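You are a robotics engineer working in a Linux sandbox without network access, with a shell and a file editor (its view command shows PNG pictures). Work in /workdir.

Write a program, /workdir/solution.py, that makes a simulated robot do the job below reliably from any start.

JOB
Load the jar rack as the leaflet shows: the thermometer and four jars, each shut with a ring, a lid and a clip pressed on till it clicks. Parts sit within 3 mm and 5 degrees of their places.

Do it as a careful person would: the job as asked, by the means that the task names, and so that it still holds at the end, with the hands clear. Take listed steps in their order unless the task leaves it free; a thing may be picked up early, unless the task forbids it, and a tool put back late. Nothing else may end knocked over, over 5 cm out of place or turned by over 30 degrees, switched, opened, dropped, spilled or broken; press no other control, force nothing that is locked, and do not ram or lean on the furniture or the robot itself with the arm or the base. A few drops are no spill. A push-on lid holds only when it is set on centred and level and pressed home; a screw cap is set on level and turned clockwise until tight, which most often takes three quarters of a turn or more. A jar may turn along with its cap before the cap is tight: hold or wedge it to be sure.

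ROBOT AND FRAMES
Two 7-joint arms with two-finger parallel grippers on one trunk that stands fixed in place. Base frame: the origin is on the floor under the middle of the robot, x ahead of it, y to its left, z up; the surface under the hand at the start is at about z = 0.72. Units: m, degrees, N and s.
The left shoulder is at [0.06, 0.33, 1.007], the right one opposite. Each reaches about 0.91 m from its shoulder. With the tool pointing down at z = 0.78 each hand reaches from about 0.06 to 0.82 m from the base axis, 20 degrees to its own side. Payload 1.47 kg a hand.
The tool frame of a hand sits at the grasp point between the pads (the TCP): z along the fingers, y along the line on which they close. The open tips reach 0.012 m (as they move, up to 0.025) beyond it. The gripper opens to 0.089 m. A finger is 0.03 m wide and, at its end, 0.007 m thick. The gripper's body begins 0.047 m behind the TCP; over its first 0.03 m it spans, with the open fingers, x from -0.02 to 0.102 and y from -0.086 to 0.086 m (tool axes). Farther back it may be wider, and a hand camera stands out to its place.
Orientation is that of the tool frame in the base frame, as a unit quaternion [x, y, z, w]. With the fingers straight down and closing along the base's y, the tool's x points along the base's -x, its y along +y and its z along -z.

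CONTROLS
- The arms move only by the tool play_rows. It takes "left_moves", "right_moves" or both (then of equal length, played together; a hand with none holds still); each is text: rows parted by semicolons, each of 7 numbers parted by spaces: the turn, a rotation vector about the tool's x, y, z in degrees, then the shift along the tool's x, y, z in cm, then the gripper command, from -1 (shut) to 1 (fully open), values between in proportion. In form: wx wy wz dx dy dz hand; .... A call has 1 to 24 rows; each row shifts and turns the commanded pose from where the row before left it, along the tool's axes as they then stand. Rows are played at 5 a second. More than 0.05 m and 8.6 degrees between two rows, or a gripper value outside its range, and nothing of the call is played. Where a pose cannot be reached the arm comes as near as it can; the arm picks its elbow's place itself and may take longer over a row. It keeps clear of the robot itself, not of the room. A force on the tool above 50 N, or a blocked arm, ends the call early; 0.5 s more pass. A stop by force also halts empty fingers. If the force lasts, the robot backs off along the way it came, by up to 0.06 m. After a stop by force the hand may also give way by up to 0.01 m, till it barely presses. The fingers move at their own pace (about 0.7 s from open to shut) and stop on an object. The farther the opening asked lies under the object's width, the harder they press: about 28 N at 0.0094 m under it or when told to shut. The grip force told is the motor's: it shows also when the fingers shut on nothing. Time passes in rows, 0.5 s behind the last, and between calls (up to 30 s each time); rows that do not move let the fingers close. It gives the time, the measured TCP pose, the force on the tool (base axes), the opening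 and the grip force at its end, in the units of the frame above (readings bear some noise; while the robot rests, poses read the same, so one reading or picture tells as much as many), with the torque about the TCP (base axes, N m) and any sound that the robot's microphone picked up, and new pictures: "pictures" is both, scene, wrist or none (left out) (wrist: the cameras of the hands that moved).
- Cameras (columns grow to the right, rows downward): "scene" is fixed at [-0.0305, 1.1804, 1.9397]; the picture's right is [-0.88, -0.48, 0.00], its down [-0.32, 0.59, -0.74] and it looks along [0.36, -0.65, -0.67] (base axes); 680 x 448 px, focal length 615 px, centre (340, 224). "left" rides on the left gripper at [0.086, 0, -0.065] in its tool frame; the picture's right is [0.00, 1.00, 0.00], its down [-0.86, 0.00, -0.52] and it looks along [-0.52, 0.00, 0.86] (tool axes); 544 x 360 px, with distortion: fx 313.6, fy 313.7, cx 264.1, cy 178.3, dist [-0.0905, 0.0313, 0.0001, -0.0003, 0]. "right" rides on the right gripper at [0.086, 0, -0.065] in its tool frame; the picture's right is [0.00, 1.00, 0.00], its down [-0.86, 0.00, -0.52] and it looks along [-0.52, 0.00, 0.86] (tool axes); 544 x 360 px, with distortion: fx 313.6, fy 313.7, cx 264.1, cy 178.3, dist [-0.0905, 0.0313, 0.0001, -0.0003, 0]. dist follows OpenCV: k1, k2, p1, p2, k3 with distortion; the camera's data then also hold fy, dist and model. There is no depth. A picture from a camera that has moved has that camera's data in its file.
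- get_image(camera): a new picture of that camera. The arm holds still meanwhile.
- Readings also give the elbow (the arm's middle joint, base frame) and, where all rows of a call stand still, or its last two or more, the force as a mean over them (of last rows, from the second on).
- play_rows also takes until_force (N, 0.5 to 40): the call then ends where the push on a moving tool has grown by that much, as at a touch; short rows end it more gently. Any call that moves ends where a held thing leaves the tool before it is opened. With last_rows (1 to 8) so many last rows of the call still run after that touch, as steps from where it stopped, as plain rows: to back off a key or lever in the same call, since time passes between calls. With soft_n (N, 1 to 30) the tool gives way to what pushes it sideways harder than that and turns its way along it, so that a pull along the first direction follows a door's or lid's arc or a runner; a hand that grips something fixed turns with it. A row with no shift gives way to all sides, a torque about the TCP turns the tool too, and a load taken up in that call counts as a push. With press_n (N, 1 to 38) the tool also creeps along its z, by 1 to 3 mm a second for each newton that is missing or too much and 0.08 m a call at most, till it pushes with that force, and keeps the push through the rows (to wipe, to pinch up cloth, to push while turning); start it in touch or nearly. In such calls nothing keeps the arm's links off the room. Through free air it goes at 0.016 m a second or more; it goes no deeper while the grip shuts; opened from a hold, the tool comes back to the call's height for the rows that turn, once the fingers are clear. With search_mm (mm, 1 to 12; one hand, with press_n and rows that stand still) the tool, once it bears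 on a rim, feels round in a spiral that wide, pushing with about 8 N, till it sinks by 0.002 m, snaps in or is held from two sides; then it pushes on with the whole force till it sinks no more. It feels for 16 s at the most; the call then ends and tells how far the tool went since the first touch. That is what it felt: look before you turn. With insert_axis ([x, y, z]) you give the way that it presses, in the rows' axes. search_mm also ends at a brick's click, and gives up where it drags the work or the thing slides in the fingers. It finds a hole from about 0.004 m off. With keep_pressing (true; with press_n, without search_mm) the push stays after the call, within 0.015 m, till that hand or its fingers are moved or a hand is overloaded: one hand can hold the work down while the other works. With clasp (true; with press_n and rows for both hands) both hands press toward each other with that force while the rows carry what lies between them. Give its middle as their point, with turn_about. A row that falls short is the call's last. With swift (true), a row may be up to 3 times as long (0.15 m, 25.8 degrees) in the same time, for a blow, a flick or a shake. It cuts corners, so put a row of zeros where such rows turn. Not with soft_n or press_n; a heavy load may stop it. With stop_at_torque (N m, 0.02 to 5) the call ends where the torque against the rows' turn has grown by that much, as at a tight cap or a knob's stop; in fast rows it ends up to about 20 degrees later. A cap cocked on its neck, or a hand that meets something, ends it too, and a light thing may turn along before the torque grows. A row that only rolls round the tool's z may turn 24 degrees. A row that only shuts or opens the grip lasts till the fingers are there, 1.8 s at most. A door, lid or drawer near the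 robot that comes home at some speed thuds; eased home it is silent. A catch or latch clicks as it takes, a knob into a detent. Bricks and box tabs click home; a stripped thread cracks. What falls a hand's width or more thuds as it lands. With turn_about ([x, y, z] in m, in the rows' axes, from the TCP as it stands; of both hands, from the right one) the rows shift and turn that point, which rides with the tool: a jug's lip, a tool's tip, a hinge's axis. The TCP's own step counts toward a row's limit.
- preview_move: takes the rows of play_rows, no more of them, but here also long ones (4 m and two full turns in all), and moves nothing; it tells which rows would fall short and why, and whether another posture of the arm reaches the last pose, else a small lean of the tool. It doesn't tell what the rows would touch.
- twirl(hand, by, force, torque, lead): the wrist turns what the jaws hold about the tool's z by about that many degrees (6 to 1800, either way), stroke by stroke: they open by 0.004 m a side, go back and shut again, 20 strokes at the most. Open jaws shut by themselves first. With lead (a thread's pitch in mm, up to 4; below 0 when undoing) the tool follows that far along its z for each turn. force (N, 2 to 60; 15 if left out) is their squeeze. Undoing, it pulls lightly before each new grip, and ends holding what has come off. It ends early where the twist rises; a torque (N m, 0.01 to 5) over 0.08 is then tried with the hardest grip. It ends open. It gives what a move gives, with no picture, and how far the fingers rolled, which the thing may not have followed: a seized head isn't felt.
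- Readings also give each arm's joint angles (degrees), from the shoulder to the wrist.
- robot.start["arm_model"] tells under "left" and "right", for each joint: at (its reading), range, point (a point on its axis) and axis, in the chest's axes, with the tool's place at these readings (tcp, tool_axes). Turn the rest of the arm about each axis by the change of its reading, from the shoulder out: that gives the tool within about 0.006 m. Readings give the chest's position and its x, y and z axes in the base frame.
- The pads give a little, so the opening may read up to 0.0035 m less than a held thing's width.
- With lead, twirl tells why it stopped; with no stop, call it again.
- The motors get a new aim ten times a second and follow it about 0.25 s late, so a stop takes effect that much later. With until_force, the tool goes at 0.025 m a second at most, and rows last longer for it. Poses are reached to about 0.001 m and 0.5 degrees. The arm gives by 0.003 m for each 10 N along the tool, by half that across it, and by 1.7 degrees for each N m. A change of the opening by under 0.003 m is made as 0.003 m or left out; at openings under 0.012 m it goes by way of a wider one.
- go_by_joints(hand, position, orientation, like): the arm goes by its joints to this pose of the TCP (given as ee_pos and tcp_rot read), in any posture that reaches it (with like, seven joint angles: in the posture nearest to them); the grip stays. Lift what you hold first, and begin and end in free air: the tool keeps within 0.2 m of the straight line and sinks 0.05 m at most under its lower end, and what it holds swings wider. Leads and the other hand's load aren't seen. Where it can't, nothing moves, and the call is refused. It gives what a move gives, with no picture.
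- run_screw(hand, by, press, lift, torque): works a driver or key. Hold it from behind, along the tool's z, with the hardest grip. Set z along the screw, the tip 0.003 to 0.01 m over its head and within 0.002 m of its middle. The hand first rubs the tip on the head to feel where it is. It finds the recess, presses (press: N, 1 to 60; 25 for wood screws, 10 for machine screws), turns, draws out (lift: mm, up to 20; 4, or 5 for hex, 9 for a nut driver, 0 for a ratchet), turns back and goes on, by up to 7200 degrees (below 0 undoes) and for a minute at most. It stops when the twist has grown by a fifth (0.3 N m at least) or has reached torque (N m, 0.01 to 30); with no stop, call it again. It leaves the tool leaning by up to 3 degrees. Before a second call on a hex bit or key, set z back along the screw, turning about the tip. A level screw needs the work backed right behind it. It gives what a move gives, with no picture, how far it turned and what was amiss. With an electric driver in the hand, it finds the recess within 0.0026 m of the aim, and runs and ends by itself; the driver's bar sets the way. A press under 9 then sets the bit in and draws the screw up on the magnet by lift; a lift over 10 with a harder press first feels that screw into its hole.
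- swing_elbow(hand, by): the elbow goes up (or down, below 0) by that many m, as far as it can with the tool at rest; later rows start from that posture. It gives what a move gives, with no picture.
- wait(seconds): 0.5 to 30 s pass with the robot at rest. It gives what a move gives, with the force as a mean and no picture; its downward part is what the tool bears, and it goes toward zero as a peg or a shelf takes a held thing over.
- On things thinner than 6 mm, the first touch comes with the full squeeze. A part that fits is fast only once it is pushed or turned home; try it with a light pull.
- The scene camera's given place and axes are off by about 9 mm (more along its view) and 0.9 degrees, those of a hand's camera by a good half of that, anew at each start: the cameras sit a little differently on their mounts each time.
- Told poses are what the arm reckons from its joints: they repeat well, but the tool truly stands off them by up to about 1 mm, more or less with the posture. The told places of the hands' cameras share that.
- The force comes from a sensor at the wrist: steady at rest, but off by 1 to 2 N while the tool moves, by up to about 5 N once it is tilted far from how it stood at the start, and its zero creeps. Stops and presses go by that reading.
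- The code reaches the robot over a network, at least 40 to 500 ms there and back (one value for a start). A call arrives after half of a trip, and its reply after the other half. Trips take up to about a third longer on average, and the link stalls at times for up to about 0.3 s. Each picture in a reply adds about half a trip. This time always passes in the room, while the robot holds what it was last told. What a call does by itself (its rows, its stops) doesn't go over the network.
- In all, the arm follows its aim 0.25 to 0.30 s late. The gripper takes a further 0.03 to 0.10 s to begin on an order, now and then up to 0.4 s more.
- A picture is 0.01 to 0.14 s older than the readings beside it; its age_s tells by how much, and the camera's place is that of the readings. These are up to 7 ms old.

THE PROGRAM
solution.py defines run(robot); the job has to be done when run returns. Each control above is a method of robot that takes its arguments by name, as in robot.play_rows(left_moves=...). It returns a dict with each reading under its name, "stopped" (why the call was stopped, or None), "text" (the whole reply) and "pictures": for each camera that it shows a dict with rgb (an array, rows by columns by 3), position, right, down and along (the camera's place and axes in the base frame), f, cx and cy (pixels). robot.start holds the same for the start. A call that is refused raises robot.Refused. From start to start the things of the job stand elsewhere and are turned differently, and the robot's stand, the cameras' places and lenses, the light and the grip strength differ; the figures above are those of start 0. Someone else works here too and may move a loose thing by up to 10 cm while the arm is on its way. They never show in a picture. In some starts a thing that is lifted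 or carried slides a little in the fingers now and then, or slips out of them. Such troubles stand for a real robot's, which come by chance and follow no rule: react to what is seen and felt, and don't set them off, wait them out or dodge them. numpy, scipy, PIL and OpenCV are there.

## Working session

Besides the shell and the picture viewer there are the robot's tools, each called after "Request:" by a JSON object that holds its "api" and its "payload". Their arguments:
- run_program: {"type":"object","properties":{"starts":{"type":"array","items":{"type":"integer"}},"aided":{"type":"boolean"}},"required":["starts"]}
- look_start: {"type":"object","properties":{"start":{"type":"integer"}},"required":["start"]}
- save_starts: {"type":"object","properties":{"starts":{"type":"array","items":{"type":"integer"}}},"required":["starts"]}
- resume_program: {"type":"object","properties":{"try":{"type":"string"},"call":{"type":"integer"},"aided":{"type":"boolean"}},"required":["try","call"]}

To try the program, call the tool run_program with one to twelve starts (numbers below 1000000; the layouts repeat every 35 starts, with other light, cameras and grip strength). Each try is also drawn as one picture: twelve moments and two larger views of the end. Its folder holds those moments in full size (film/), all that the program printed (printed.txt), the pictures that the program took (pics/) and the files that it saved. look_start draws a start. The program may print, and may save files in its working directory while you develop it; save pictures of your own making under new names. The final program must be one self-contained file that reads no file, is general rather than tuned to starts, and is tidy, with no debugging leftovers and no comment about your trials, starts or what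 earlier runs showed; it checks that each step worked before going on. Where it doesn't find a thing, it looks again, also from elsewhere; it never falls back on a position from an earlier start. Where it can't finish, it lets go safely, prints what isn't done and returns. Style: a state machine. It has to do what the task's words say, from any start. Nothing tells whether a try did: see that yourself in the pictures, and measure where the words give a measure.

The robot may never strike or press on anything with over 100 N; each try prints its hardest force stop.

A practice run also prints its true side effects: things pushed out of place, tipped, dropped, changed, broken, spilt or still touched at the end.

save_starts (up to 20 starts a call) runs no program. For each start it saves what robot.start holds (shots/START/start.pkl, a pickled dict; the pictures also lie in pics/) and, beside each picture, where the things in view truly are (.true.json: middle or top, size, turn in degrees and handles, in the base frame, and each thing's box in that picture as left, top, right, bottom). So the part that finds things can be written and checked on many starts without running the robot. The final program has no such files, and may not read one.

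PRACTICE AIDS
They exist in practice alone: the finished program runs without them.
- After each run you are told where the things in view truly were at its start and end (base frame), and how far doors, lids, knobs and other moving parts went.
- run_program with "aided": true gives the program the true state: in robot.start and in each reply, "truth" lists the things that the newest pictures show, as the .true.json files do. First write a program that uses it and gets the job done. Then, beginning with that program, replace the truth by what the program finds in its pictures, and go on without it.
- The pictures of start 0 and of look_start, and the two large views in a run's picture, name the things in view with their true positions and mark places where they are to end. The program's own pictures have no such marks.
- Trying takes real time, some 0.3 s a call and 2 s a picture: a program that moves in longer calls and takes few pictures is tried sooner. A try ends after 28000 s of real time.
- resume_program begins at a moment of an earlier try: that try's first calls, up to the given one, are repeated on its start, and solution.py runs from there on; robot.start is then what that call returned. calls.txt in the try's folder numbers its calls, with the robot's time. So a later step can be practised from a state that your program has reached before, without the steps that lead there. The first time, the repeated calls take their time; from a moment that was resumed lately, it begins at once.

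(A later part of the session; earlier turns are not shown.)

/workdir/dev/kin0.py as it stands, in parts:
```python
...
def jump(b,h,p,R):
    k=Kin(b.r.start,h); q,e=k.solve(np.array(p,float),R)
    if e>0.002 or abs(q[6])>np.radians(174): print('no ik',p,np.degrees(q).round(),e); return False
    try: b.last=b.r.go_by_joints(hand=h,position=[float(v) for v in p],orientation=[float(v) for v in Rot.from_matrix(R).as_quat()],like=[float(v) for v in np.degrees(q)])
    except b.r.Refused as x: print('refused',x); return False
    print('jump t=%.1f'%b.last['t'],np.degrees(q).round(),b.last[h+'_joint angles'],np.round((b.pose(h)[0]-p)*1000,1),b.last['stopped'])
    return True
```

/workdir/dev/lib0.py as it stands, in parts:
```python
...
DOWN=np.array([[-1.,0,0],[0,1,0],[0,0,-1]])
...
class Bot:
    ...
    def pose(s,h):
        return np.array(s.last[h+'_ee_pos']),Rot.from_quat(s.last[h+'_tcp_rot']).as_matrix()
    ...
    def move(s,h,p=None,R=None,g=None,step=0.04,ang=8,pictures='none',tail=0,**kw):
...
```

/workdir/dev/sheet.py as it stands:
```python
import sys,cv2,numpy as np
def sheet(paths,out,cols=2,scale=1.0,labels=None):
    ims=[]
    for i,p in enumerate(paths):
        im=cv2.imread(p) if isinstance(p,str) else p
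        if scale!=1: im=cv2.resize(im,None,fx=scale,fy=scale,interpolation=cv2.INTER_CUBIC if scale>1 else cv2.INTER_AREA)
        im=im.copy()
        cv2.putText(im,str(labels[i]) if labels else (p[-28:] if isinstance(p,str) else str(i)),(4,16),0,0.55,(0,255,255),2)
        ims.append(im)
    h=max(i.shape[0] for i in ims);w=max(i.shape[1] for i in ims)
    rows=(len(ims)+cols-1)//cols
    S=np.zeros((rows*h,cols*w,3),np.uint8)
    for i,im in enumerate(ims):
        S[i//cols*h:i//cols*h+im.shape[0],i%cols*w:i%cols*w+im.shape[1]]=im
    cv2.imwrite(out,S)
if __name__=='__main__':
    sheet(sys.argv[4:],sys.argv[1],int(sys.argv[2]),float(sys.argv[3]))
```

View /workdir/out/a.png

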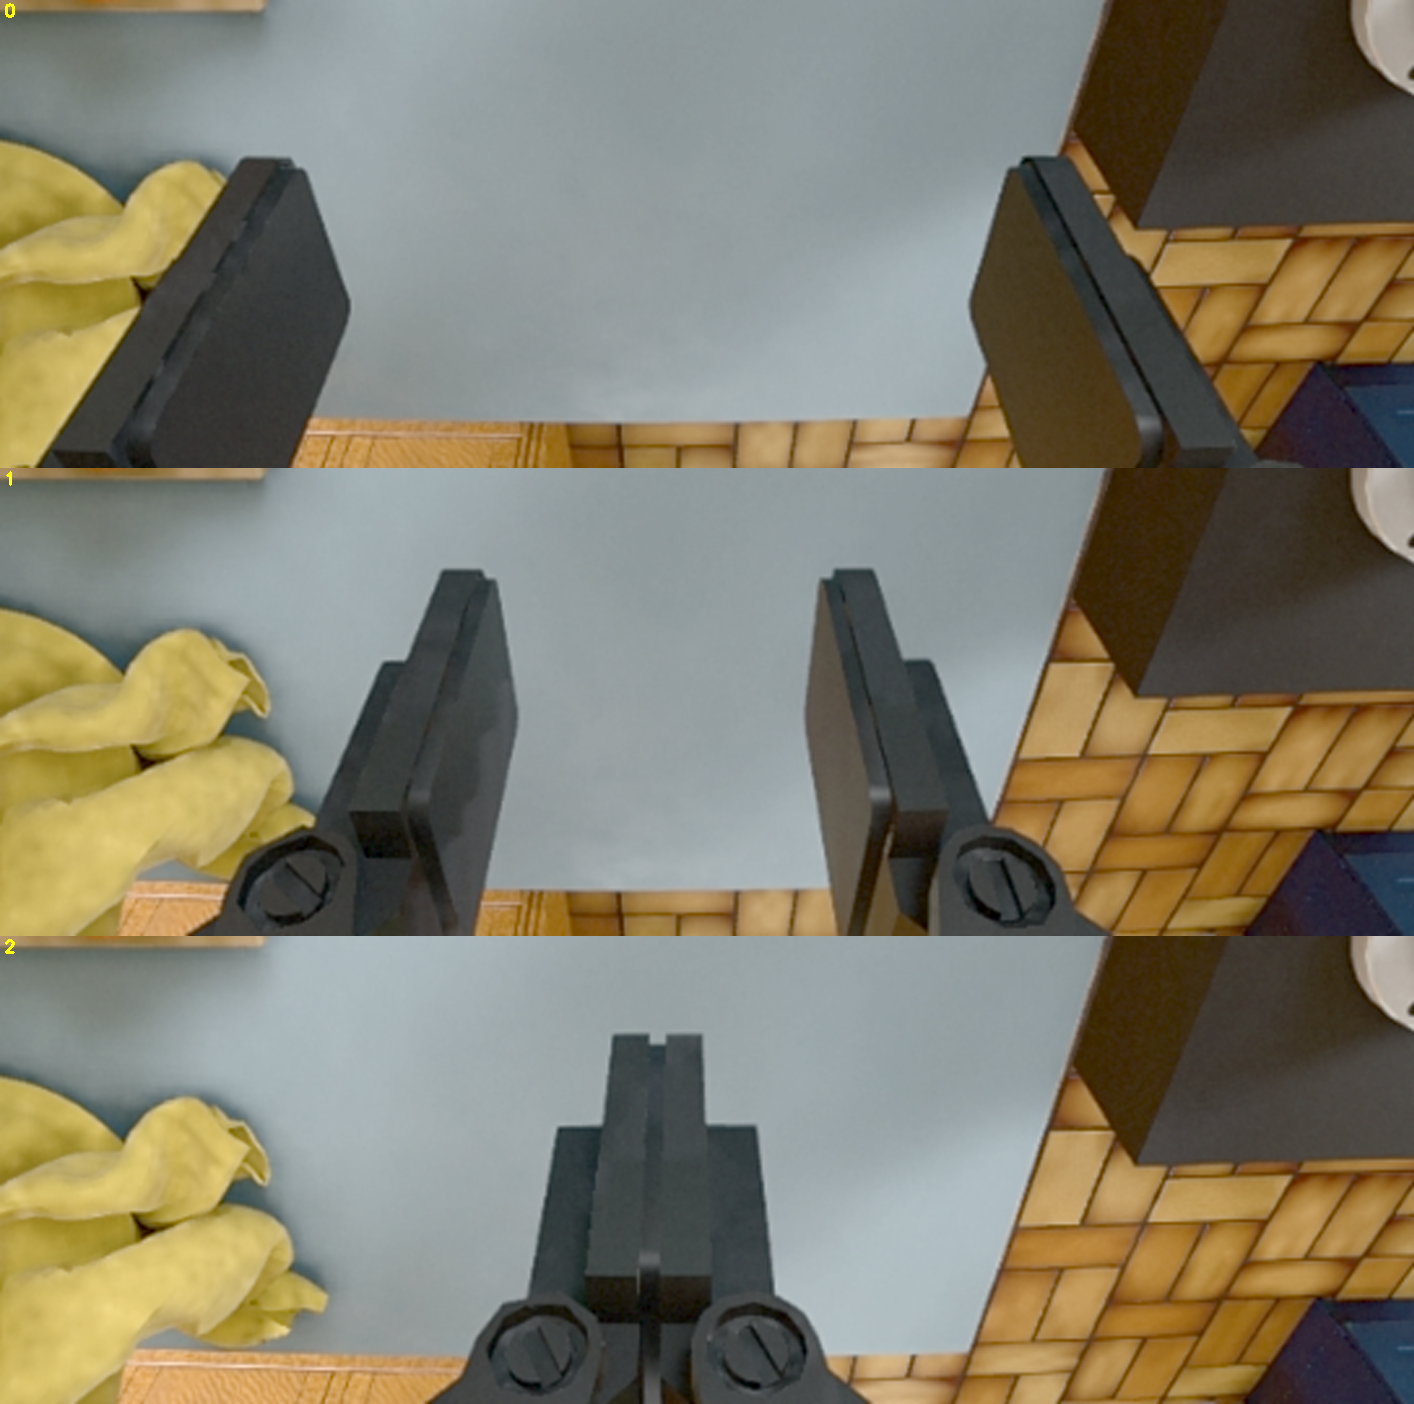

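```bash
cd /workdir; cat > dev/geo.py <<'E'
import numpy as np, cv2, pickle
from scipy.spatial.transform import Rotation as Rot
from scipy.optimize import least_squares
CT=np.array([0.086,0,-0.065]); CR=np.array([[0,1,0],[-0.8552,0,-0.5183],[-0.5183,0,0.8552]]).T; CR=Rot.from_matrix(CR).as_matrix()
def rz(a): c,s=np.cos(a),np.sin(a); return np.array([[c,-s,0],[s,c,0],[0,0,1.]])
class View:
    def __init__(s,pic,cal=np.zeros(6)):
        s.rgb=pic['rgb']; s.R0=Rot.from_matrix(np.c_[pic['right'],pic['down'],pic['along']]).as_matrix(); s.p0=np.array(pic['position'])
        s.f=np.array([pic['f'],pic.get('fy',pic['f'])]); s.c=np.array([pic['cx'],pic['cy']]); s.k=np.array(pic.get('dist',np.zeros(5)))
        s.tR=s.R0@CR.T; s.tp=s.p0-s.tR@CT
        s.img=cv2.GaussianBlur(s.rgb.astype(np.float32),(0,0),0.6); s.set(cal)
    def set(s,cal):
        s.p=s.p0+s.tR@cal[:3]; s.R=s.R0@Rot.from_rotvec(cal[3:6]).as_matrix(); s.fs=1+(cal[6] if len(cal)>6 else 0)
    def project(s,P):
        c=(P-s.p)@s.R; x=c[...,0]/c[...,2]; y=c[...,1]/c[...,2]; r2=np.minimum(x*x+y*y,2.5); k=s.k
        g=1+r2*(k[0]+r2*(k[1]+r2*k[4]))
        return np.stack([x*g+2*k[2]*x*y+k[3]*(r2+2*x*x),y*g+k[2]*(r2+2*y*y)+2*k[3]*x*y],-1)*s.f*s.fs+s.c
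    def ray(s,uv):
        K=np.array([[s.f[0],0,s.c[0]],[0,s.f[1],s.c[1]],[0,0,1]])
        n=cv2.undistortPoints(np.array(uv,float).reshape(-1,1,2),K,s.k).reshape(-1,2)
        return np.c_[n,np.ones(len(n))]@s.R.T
    def plane(s,uv,z):
        d=s.ray(uv); return s.p+d*((z-s.p[2])/d[:,2])[:,None]
    def edges(s,P,T,reach):
        u=s.project(P); t=s.project(P+T*1e-4)-u; t/=np.linalg.norm(t,axis=1)[:,None].clip(1e-9); n=np.c_[t[:,1],-t[:,0]]
        o=np.arange(-reach-1,reach+1.01,0.5)
        prof=0
        for a in(-1,0,1):
            m=(u[:,None]+o[None,:,None]*n[:,None]+a*t[:,None]).astype(np.float32)
            prof=prof+cv2.remap(s.img,m[...,0],m[...,1],cv2.INTER_LINEAR,borderMode=cv2.BORDER_REPLICATE)/3
        g=np.linalg.norm(prof[:,2:]-prof[:,:-2],axis=2); o=o[1:-1]
        pk=(g[:,1:-1]>=g[:,2:])&(g[:,1:-1]>g[:,:-2])
        sc=g[:,1:-1]*pk*np.exp(-0.5*(o[1:-1]/(0.7*reach))**2); i=sc.argmax(1)+1; a=np.arange(len(P))
        l,c,r=g[a,i-1],g[a,i],g[a,i+1]
        off=o[i]+0.25*(l-r)/np.minimum(l-2*c+r,-1e-6)
        ok=(sc.max(1)>0)&(u[:,0]>4)&(u[:,0]<540)&(u[:,1]>4)&(u[:,1]<356)
        return u+np.where(ok,off,0)[:,None]*n,n,c*ok
def circle(c,r,n=48,a0=0,a1=2*np.pi):
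    a=a0+(np.arange(n)+.5)*(a1-a0)/n
    return np.array(c)+r*np.c_[np.cos(a),np.sin(a),0*a],np.c_[-np.sin(a),np.cos(a),0*a]
def line(a,b,n=10):
    a=np.array(a,float);b=np.array(b,float); t=(np.arange(n)+.5)/n
    return a+t[:,None]*(b-a),np.tile((b-a)/np.linalg.norm(b-a),(n,1))
def cat(L): return np.concatenate([l[0] for l in L]),np.concatenate([l[1] for l in L])
def fingermask(v,gap=0.0888):
    m=np.zeros((360,544),np.uint8)
    for sg in(-1,1):
        B=np.array([[x,sg*y,z] for x in(-.019,.02) for y in(gap/2-.003,gap/2+.02) for z in(-.04,.017)])
        cv2.fillConvexPoly(m,cv2.convexHull(v.project(B@v.tR.T+v.tp).astype(np.int32)),1)
    return m
def bundle(views,model,x0,reaches,prior=None,show=None,minedge=4,mask=True):
    x=np.array(x0,float)
    for reach in reaches:
        obs=[]
        for i,v in enumerate(views):
            P,T=model(x,i,v); e,n,w=v.edges(P,T,reach)
            if mask: ui=np.clip(e.round().astype(int),0,[543,359]); w=w*(fingermask(v)[ui[:,1],ui[:,0]]==0)
            obs.append((e,n,np.clip((w-minedge)/15,0,1)))
        def res(x):
            r=[]
            for i,v in enumerate(views):
                P,T=model(x,i,v); e,n,w=obs[i]; r.append(((v.project(P)-e)*n).sum(1)*np.sqrt(w))
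            if prior is not None: r.append((x-x0)/prior*0.3)
            return np.concatenate(r)
        s=least_squares(res,x,loss='cauchy',f_scale=max(0.3,reach/6),x_scale='jac',max_nfev=15); x=s.x
    r=res(x); print('rms',np.median(np.abs(r[r!=0]))*1.48,len(r))
    return x
def draw(v,P,k=3,col=(0,255,0),im=None):
    if im is None: im=cv2.resize(v.rgb[...,::-1],None,fx=k,fy=k,interpolation=cv2.INTER_CUBIC)
    for u in v.project(P):
        if np.all(np.abs(u)<2000): cv2.circle(im,tuple(((u+.5)*k-.5).round().astype(int)),1,col,-1)
    return im
E
cat > dev/m1.py <<'E'
from geo import *
from sheet import sheet
np.set_printoptions(precision=4,suppress=True,linewidth=150)
D=pickle.load(open('geo4.pkl','rb'))
I=[i for i,d in enumerate(D) if d['tag']=='rack']
V=[View(D[i]['pic']) for i in I]; H=[D[i]['h']=='left' for i in I]
def model(x,i,v):
    v.set(x[6:12] if H[i] else x[:6])
    cx,cy,yaw,a,ro,zc,rt,zt,rd,zd=x[12:]
    L=[circle([cx,cy,zd],rd,80),circle([cx,cy,zt],rt,24)]
    for k in range(4): L.append(circle(np.array([cx,cy,zc])+rz(yaw+k*np.pi/2)@[a,a,0],ro,40))
    return cat(L)
x0=np.r_[np.zeros(12),0.651,-0.036,np.radians(7),0.043,0.029,0.744,0.011,0.782,0.097,0.724]
pr=np.r_[[.003]*3,[.006]*3,[.003]*3,[.006]*3,.001,.001,.02,.001,.001,.003,.001,.0002,.0002,.002]
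x=bundle(V,model,x0,[10,8,6,4,3,2,1.5,1.5],pr)
print(x[:6],x[6:12],x[12:],sep='\n')
np.save('cal4.npy',x)
sheet([draw(V[i],model(x,i,V[i])[0],2)[60:660,130:930] for i in(0,5,7,9)],'../out/a.png',2)
E
cd dev; python3 m1.py
```

```text
rms 0.3028732766961408 2662
[ 0.0005  0.0014 -0.0048 -0.0045  0.0154  0.0011]
[-0.0028  0.0029 -0.0005 -0.0002  0.0086 -0.0003]
[ 0.6515 -0.036   0.1221  0.0429  0.025   0.7474  0.0076  0.7805  0.0968  0.7296]
```

View /workdir/out/a.png

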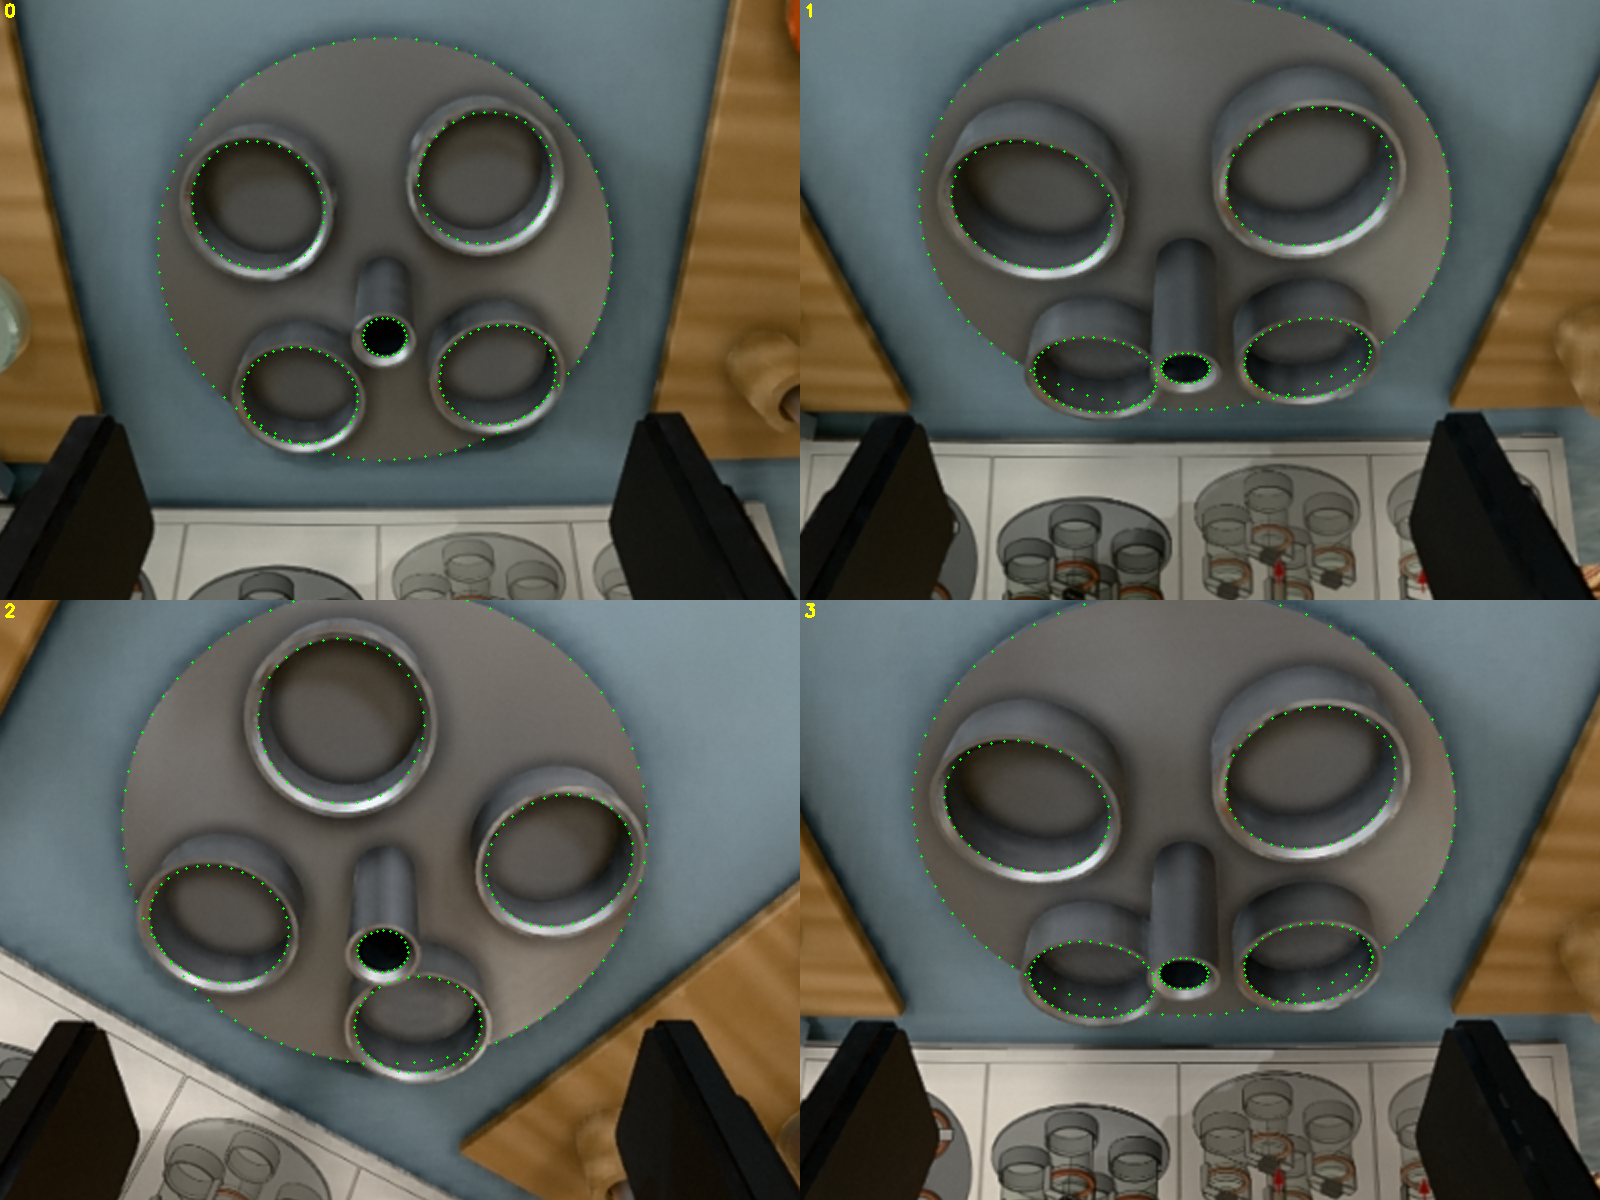

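```bash
cd /workdir
cat > dev/exp_head.py <<'E'
LOG=open('log.txt','w')
def print(*a): LOG.write(' '.join(map(str,a))+'\n'); LOG.flush()
def tip(gap): return 0.012+np.sqrt(.055**2-(.035465-(.0889-gap)/2)**2)-.042039
def G(gap): return float(np.clip(gap/0.0889*2-1,-1,1))
def truth(b,name,near):
    T=[t for t in b.truth if name in t['name']]
    t=min(T,key=lambda t:np.linalg.norm(np.array(t['centre'][:2])-near[:2])); return t
def extra(r): return [l for l in r['text'].split('\n') if not l.startswith(('t:','left_','right_','chest','left joints','right joints'))]
E
cat dev/lib0.py dev/kin0.py dev/exp_head.py > solution.py; cat >> solution.py <<'E'
def run(robot):
    b=Bot(robot); b.truth=robot.start['truth']
    def mv(*a,**k):
        r=b.move(*a,**k)
        if extra(r): print('   >>',extra(r))
        if r.get('truth'): b.truth=r['truth']
        return r
    def show(n,near): t=truth(b,n,np.array(near)); print('TRUTH',t['name'],t['centre'],t['yaw'],t['tilt'],t['foot_top_z'])
    cup=np.array([0.651,-0.036,0])+rz(7)@[-0.043,0.043,0]; x,y=cup[:2]
    jump(b,'right',[0.4,-0.45,1.0],rz(90)@DOWN)
    R=rz(45)@DOWN; h='left'
    # jar
    jump(b,h,[0.622,0.315,0.9],R); mv(h,[0.622,0.315,0.807],g=G(0.075)); mv(h,g=G(0.04),tail=3); 
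    mv(h,[0.622,0.315,0.9],tail=3); mv(h,[x,y,0.9]); mv(h,[x,y,0.84],pictures='wrist'); show('cherry',cup)
    mv(h,[x,y,0.79],until_force=4,step=0.003); print('JAR down at',b.pose(h)[0]); mv(h,g=G(0.075),tail=2); mv(h,[x,y,0.87],pictures='wrist'); show('cherry',cup)
    # ring
    R=rz(90)@DOWN
    mv(h,[0.537,0.262,0.9],R,g=G(0.066)); mv(h,[0.537,0.262,0.735+tip(0.054)])
    for gp in(0.056,0.052,0.048,0.044): mv(h,g=G(gp),tail=2,pictures='wrist')
    mv(h,g=G(0.066),tail=2); mv(h,g=G(0.051),tail=2)
    mv(h,[0.537,0.262,0.88],pictures='wrist'); show('rubber',[0.537,0.262]); mv(h,[x,y,0.88]); mv(h,[x,y,0.835],pictures='wrist'); show('rubber',cup)
    mv(h,[x,y,0.80],until_force=2,step=0.002,pictures='wrist'); print('RING down at',b.pose(h)[0]); show('rubber',cup)
    mv(h,g=G(0.066),tail=2); mv(h,[x,y,0.87],pictures='wrist'); show('rubber',cup)
    mv(h,[0.45,0.35,0.95])
    # lid
    h='right'; R=rz(90)@DOWN
    jump(b,h,[0.527,-0.214,0.9],R); mv(h,[0.527,-0.214,0.731+tip(0.054)],g=G(0.07)); mv(h,g=G(0.045),tail=3)
    mv(h,[0.527,-0.214,0.88],pictures='wrist'); mv(h,[x,y,0.88]); mv(h,[x,y,0.84],pictures='wrist'); show('lid',cup)
    mv(h,[x,y,0.80],until_force=4,step=0.002); print('LID down at',b.pose(h)[0]); mv(h,g=G(0.07),tail=2); mv(h,[x,y,0.87],pictures='wrist'); show('lid',cup)
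    # clip
    R=rz(90)@DOWN
    mv(h,[0.55,-0.395,0.88],R,g=G(0.03)); mv(h,[0.55,-0.395,0.7645+tip(0.012)]); mv(h,g=-1,tail=3,pictures='wrist')
    mv(h,[0.55,-0.395,0.9],pictures='wrist'); show('clip',[0.55,-0.395]); mv(h,[x,y,0.9],rz(97)@DOWN); mv(h,[x,y,0.875],pictures='wrist'); show('clip',cup)
    mv(h,[x,y,0.82],until_force=3,step=0.002,pictures='wrist'); print('CLIP touch at',b.pose(h)[0]); show('clip',cup)
    for f in(6,6,6,6,6):
        r=mv(h,b.pose(h)[0]-[0,0,0.012],until_force=f,step=0.001,pictures='wrist'); print('CLIP at',b.pose(h)[0]); show('clip',cup)
        if 'click' in r['text']: break
    mv(h,b.pose(h)[0]+[0,0,0.012],until_force=10,step=0.001); print('pull',b.pose(h)[0])
    mv(h,g=G(0.04),tail=2); mv(h,[x,y,0.89],pictures='wrist'); show('clip',cup);show('lid',cup);show('cherry',cup);show('rubber',cup)
    mv(h,[0.45,-0.35,0.95])
    # thermometer
    h='left'; R=rz(45)@DOWN
    jump(b,h,[0.692,0.14,0.93],R); mv(h,[0.692,0.14,0.87],g=G(0.04)); mv(h,g=G(0.009),tail=3); mv(h,[0.692,0.14,0.96],pictures='wrist'); show('thermo',cup)
    mv(h,[0.651,-0.036,0.96]); mv(h,[0.651,-0.036,0.935],pictures='wrist'); show('thermo',cup)
    mv(h,[0.651,-0.036,0.85],until_force=4,step=0.003); print('THERMO at',b.pose(h)[0]); mv(h,g=G(0.04),tail=2); mv(h,[0.651,-0.036,0.93],pictures='wrist'); show('thermo',cup); show('rack',cup)
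E
```

```text
(no output)
```

Request:
{"api": "run_program", "payload": {"starts": [4], "aided": true}}

```text
start 4: the program ran to its end; ended at 128 s after 60 calls; force stops 0; side effects: none; picture: runs/006_start4/film.png
truly, at the start (base frame, m): jar rack middle [0.651, -0.036, 0.751], turned -83.0 degrees; cherry jar middle [0.622, 0.315, 0.769], turned -90.0 degrees; rubber sealing ring middle [0.537, 0.325, 0.74], turned -90.0 degrees; glass jar lid middle [0.527, -0.214, 0.737], turned -138.0 degrees; cherry jar middle [0.622, 0.23, 0.769], turned -90.0 degrees; rubber sealing ring middle [0.537, 0.262, 0.74], turned -90.0 degrees; glass jar lid middle [0.448, -0.33, 0.728], turned -6.0 degrees; cherry jar middle [0.748, 0.316, 0.769], turned -100.0 degrees; rubber sealing ring middle [0.537, 0.199, 0.74], turned -90.0 degrees; glass jar lid middle [0.667, -0.222, 0.737], turned -90.0 degrees; cherry jar middle [0.707, 0.23, 0.769], turned -90.0 degrees; rubber sealing ring middle [0.537, 0.136, 0.74], turned -90.0 degrees; glass jar lid middle [0.667, -0.307, 0.737], turned -90.0 degrees; preserving thermometer middle [0.692, 0.14, 0.798], turned -90.0 degrees; spring clip middle [0.55, -0.395, 0.753], turned -90.0 degrees; spring clip middle [0.766, -0.396, 0.732], turned -5.0 degrees
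truly, at the end (base frame, m): jar rack middle [0.651, -0.036, 0.751], turned -83.0 degrees; cherry jar middle [0.614, 0.315, 0.769], turned -93.0 degrees; rubber sealing ring middle [0.537, 0.325, 0.74], turned -90.0 degrees; glass jar lid middle [0.607, 0.008, 0.757], turned -140.0 degrees; cherry jar middle [0.622, 0.23, 0.769], turned -90.0 degrees; rubber sealing ring middle [0.537, 0.262, 0.74], turned -90.0 degrees; glass jar lid middle [0.448, -0.33, 0.728], turned -6.0 degrees; cherry jar middle [0.748, 0.316, 0.769], turned -100.0 degrees; rubber sealing ring middle [0.537, 0.199, 0.74], turned -90.0 degrees; glass jar lid middle [0.667, -0.222, 0.737], turned -90.0 degrees; cherry jar middle [0.707, 0.23, 0.769], turned -90.0 degrees; rubber sealing ring middle [0.537, 0.136, 0.74], turned -90.0 degrees; glass jar lid middle [0.667, -0.307, 0.737], turned -90.0 degrees; preserving thermometer middle [0.651, -0.036, 0.798], turned -90.0 degrees; spring clip middle [0.603, 0.01, 0.761], turned -90.0 degrees; spring clip middle [0.766, -0.396, 0.732], turned -5.0 degrees
```

```bash
cd /workdir; d=$(ls -d runs/* | tail -1); sed -E 's/ \[[-0-9., ]*\]$//; s/stop None//' $d/log.txt | cut -c1-260
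```

```text
jump t=4.9 [-19. -22.   0. 133.   0.  69.  71.] [-17.9, -22.4, -1.4, 133.6, -0.5, 68.8, 70.9] [-0.2 -0.1 -0.3] None
jump t=6.5 [   2.   21.    0.  101.   -0.   58. -133.] [0.6, 21.3, 1.1, 100.4, -0.4, 58.7, -133.4] [-0.4 -0.1 -0.4] None
left t=7.7 err [ 1.7 -0.1  3.6] rot 0.48 F [-0.6, 0.0, 3.9] gap 0.0777 gf 2.6 
left t=9.3 err [0.  1.8 0.3] rot 0.59 F [-0.8, 1.7, 6.1] gap 0.0581 gf 21.1 
left t=10.3 err [ -0.8  -0.6 -42.3] rot 0.67 F [0.2, -0.4, -0.7] gap 0.0399 gf 0.0 stop stopped in row 2 (left hand): the held thing left the tool; the commanded pose is now the measured one
   >> ['stopped in row 2 (left hand): the held thing left the tool; the commanded pose is now the measured one']
left t=13.3 err [0.6 1.4 0.1] rot 0.00 F [0.3, -0.2, -0.3] gap 0.0395 gf 0.0 
left t=15.2 err [-1.1 -2.2  0.3] rot 0.00 F [-0.1, -0.1, 0.3] gap 0.0395 gf 0.0 
TRUTH cherry jar [0.622, 0.23, 0.769] -90.0 0
left t=19.3 err [-0.9  0.7 -1.1] rot 0.00 F [0.1, 0.1, -0.1] gap 0.0395 gf 0.1 
JAR down at
left t=20.9 err [-0.2  0.2  0. ] rot 0.00 F [-1.1, 1.0, 0.1] gap 0.0745 gf 0.0 
left t=22.1 err [-0.1 -0.1 -0.6] rot 0.00 F [0.1, 0.3, -0.4] gap 0.0745 gf 0.0 
TRUTH cherry jar [0.622, 0.23, 0.769] -90.0 0
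left t=25.0 err [ 0.8 -0.3  1.1] rot 0.30 F [0.3, 0.2, -0.2] gap 0.0655 gf 0.1 
left t=27.3 err [-0.2  0.4 -0. ] rot 0.16 F [0.0, -0.1, 0.0] gap 0.0655 gf 0.1 
left t=28.7 err [0.1 0.  0. ] rot 0.00 F [-0.1, -0.1, -0.1] gap 0.0556 gf 0.0 
left t=30.0 err [0. 0. 0.] rot 0.00 F [0.1, 0.1, 0.2] gap 0.0539 gf 4.9 
left t=31.5 err [0.  0.  0.1] rot 0.00 F [0.0, 0.0, 0.2] gap 0.0539 gf 16.3 
left t=32.8 err [0. 0. 0.] rot 0.00 F [0.0, 0.0, 0.2] gap 0.0539 gf 27.1 
left t=34.2 err [0.  0.  0.1] rot 0.00 F [0.1, 0.0, 0.0] gap 0.0655 gf 0.0 
left t=35.7 err [0. 0. 0.] rot 0.00 F [0.3, 0.0, 0.0] gap 0.0539 gf 8.3 
left t=36.8 err [ -0.8   0.1 -45.5] rot 0.16 F [0.2, 0.3, -0.6] gap 0.0504 gf 0.0 stop stopped in row 3 (left hand): the held thing left the tool; the commanded pose is now the measured one
   >> ['stopped in row 3 (left hand): the held thing left the tool; the commanded pose is now the measured one']
TRUTH rubber sealing ring [0.537, 0.262, 0.74] -90.0 0
left t=39.6 err [0.1 0.9 0.2] rot 0.00 F [-0.1, -0.1, 0.1] gap 0.0504 gf 0.0 
left t=40.7 err [-0.4 -0.2  0.3] rot 0.16 F [0.3, 0.6, 0.0] gap 0.0504 gf 0.1 
TRUTH rubber sealing ring [0.537, 0.136, 0.74] -90.0 0
left t=45.8 err [-0.8 -1.2 -0.9] rot 0.00 F [0.2, 0.0, 0.0] gap 0.0504 gf 0.1 
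RING down at [6.023e-01 2.000e-04 7.991e-01]
TRUTH rubber sealing ring [0.537, 0.136, 0.74] -90.0 0
left t=47.2 err [0. 0. 0.] rot 0.00 F [0.3, 0.1, 0.2] gap 0.0665 gf 0.0 
left t=48.3 err [-0.4  0.6 -0.1] rot 0.20 F [-0.4, -0.2, -0.6] gap 0.0665 gf 0.1 
TRUTH rubber sealing ring [0.537, 0.136, 0.74] -90.0 0
left t=51.0 err [1.5 0.9 0. ] rot 0.11 F [0.2, 0.2, 0.0] gap 0.0665 gf 0.0 
jump t=52.5 [ 14.   7.   0. 121.  -0.  53. 104.] [9.0, 6.6, 5.3, 120.6, -0.9, 52.9, 104.5] [-0.3  0.8 -0.5] None
right t=53.9 err [0.6 0.1 0.6] rot 0.11 F [0.4, -0.4, 0.4] gap 0.0700 gf 0.0 
right t=55.5 err [-0.3 -0.1 -0.1] rot 0.00 F [0.3, -0.7, 0.5] gap 0.0539 gf 23.1 
right t=57.0 err [-0.7 -0.6  0.5] rot 0.11 F [0.5, -0.2, -0.8] gap 0.0539 gf 22.9 
right t=58.8 err [ 1.9 -0.1 -0.2] rot 0.27 F [0.5, 0.0, -0.3] gap 0.0539 gf 22.7 
right t=60.5 err [0.3 0.2 1.1] rot 0.18 F [0.4, 0.1, -0.1] gap 0.0539 gf 22.6 
TRUTH glass jar lid [0.603, 0.002, 0.824] -138.0 0
right t=66.2 err [ 0.1  0.1 -1. ] rot 0.16 F [0.6, -0.3, -0.2] gap 0.0539 gf 22.8 
LID down at
right t=67.6 err [-0.3  0.2 -1.1] rot 0.00 F [0.4, -0.6, 0.3] gap 0.0700 gf 0.0 
right t=69.4 err [-0.1 -1.4 -0.2] rot 0.00 F [0.2, -0.2, 0.1] gap 0.0700 gf 0.2 
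TRUTH glass jar lid [0.607, 0.002, 0.757] -139.0 0
right t=72.9 err [ 0.3  2.3 -0.2] rot 0.00 F [0.2, -0.5, 0.4] gap 0.0301 gf 0.1 
right t=75.0 err [-0.1 -1.7  1. ] rot 0.00 F [0.3, -0.5, 0.0] gap 0.0301 gf 0.0 
right t=76.8 err [0. 0. 0.] rot 0.00 F [0.3, -0.4, 0.1] gap 0.0119 gf 27.7 
right t=78.1 err [-0.5  0.3 -0.3] rot 0.16 F [0.3, -0.3, -0.5] gap 0.0119 gf 28.2 
TRUTH spring clip [0.549, -0.393, 0.862] -90.0 0
right t=80.8 err [ 0.5 -0.1 -0.1] rot 0.43 F [0.6, -0.6, 0.1] gap 0.0119 gf 28.4 
right t=81.8 err [-1.4 -0.1 -0.8] rot 0.00 F [0.3, -0.5, -0.1] gap 0.0119 gf 27.8 
TRUTH spring clip [0.602, 0.003, 0.837] -83.0 0
right t=88.7 err [-0.3  0.6  1.7] rot 0.00 F [0.3, -0.2, 0.2] gap 0.0119 gf 28.6 
CLIP touch at
TRUTH spring clip [0.603, 0.003, 0.784] -83.0 0
right t=92.0 err [-0.5 -0.6  0. ] rot 0.00 F [-0.1, -0.6, 0.2] gap 0.0119 gf 27.6 
CLIP at
TRUTH spring clip [0.602, 0.003, 0.772] -83.0 0
right t=94.4 err [0.5 0.1 9.6] rot 0.34 F [0.0, -0.4, 0.5] gap 0.0119 gf 28.1 stop stopped in row 9 (right hand): the force on the tool changed by as much as was asked; the commanded pose now lies on the row's line, as far along as the tool got
   >> ["stopped in row 9 (right hand): the force on the tool changed by as much as was asked; the commanded pose now lies on the row's line, as far along as the tool got"]
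CLIP at
TRUTH spring clip [0.603, 0.003, 0.77] -83.0 1
right t=96.3 err [ 0.4  0.  12.1] rot 0.61 F [0.2, -0.1, 0.0] gap 0.0119 gf 27.4 stop stopped in row 6 (right hand): the force on the tool changed by as much as was asked; the commanded pose now lies on the row's line, as far along as the tool got
   >> ["stopped in row 6 (right hand): the force on the tool changed by as much as was asked; the commanded pose now lies on the row's line, as far along as the tool got"]
CLIP at
TRUTH spring clip [0.603, 0.003, 0.77] -83.0 0
right t=98.1 err [-0.5  0.4 11.9] rot 0.34 F [-0.1, -0.4, 0.5] gap 0.0119 gf 27.9 stop stopped in row 6 (right hand): the force on the tool changed by as much as was asked; the commanded pose now lies on the row's line, as far along as the tool got
   >> ["stopped in row 6 (right hand): the force on the tool changed by as much as was asked; the commanded pose now lies on the row's line, as far along as the tool got"]
CLIP at
TRUTH spring clip [0.602, 0.003, 0.77] -83.0 1
right t=100.0 err [ 0.1 -0.3 12.2] rot 0.58 F [0.1, -0.5, 0.5] gap 0.0119 gf 27.5 stop stopped in row 7 (right hand): the force on the tool changed by as much as was asked; the commanded pose now lies on the row's line, as far along as the tool got
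   >> ["stopped in row 7 (right hand): the force on the tool changed by as much as was asked; the commanded pose now lies on the row's line, as far along as the tool got"]
CLIP at
TRUTH spring clip [0.603, 0.003, 0.77] -83.0 0
right t=103.3 err [-0.2  0.  -0.3] rot 0.00 F [0.2, -0.7, -0.3] gap 0.0119 gf 28.2 
pull
right t=105.0 err [ 0.  -0.1 -0.2] rot 0.00 F [0.2, -0.6, -0.2] gap 0.0399 gf 0.0 
right t=106.8 err [-0.2  0.8 -0.9] rot 0.27 F [0.1, -0.4, 0.3] gap 0.0399 gf 0.0 
TRUTH spring clip [0.603, 0.01, 0.761] -90.0 18
TRUTH glass jar lid [0.607, 0.008, 0.757] -140.0 0
TRUTH cherry jar [0.622, 0.23, 0.769] -90.0 0
TRUTH rubber sealing ring [0.537, 0.136, 0.74] -90.0 0
right t=110.3 err [0.1 0.4 0.1] rot 0.11 F [0.0, -0.5, -0.1] gap 0.0399 gf 0.0 
jump t=112.5 [  17.   41.    0.   64.   -0.   75. -118.] [17.5, 41.6, -1.0, 63.5, 0.4, 75.0, -118.2] [ 0.  -0.6 -0.4] None
left t=113.5 err [0.5 0.4 1. ] rot 0.28 F [0.7, 0.3, 0.5] gap 0.0403 gf 0.0 
left t=115.4 err [-0.1  0.1 -0.3] rot 0.00 F [0.5, 0.3, 0.2] gap 0.0171 gf 20.6 
left t=116.8 err [-0.8 -0.7  0.1] rot 0.00 F [0.3, -0.1, 0.0] gap 0.0171 gf 21.0 
TRUTH preserving thermometer [0.691, 0.139, 0.888] -90.0 0
left t=118.6 err [-1.3  1.  -0.4] rot 0.16 F [0.5, 0.0, -0.5] gap 0.0171 gf 20.4 
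left t=119.8 err [ 2.1 -0.3  0.7] rot 0.11 F [0.2, -0.2, 0.0] gap 0.0171 gf 20.2 
TRUTH preserving thermometer [0.653, -0.037, 0.863] -90.0 0
left t=125.3 err [ 0.3  0.5 20.6] rot 0.00 F [0.5, -0.1, 0.4] gap 0.0171 gf 20.9 stop stopped in row 24 (left hand): the force on the tool changed by as much as was asked; the commanded pose now lies on the row's line, as far along as the tool got
   >> ["stopped in row 24 (left hand): the force on the tool changed by as much as was asked; the commanded pose now lies on the row's line, as far along as the tool got"]
THERMO at
left t=126.8 err [0. 0. 0.] rot 0.00 F [0.2, 0.3, 0.3] gap 0.0399 gf 0.0 
left t=127.9 err [-0.2  0.2 -0.2] rot 0.11 F [0.1, 0.5, 0.1] gap 0.0399 gf 0.1 
TRUTH preserving thermometer [0.651, -0.036, 0.798] -90.0 0
TRUTH jar rack [0.651, -0.036, 0.751] -83.0 0
```

```bash
cd /workdir; d=runs/006_start4; ls $d/pics | grep png | tr '\n' ' '; ls $d/film; python3 - <<'E'
import cv2,glob,sys
sys.path.insert(0,'dev')
from sheet import sheet
fs=sorted(glob.glob('runs/006_start4/pics/*_left.png'))[1:10]
sheet([cv2.rotate(cv2.imread(f),cv2.ROTATE_180) for f in fs],'out/a.png',3,1.0,[f[-12:] for f in fs])
E
```

```text
000_left.png 000_right.png 000_scene.png 009_left.png 013_left.png 017_left.png 018_left.png 019_left.png 021_left.png 024_left.png 027_left.png 028_left.png 031_left.png 037_right.png 040_right.png 044_right.png 048_right.png 049_right.png 052_right.png 055_right.png 056_right.png 057_right.png 059_right.png 060_right.png 061_right.png 065_right.png 072_left.png 075_left.png 079_left.png 00_0s.png
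01_13s.png
02_25s.png
03_31s.png
04_46s.png
05_57s.png
06_73s.png
07_87s.png
08_100s.png
09_107s.png
10_119s.png
11_128s.png
```

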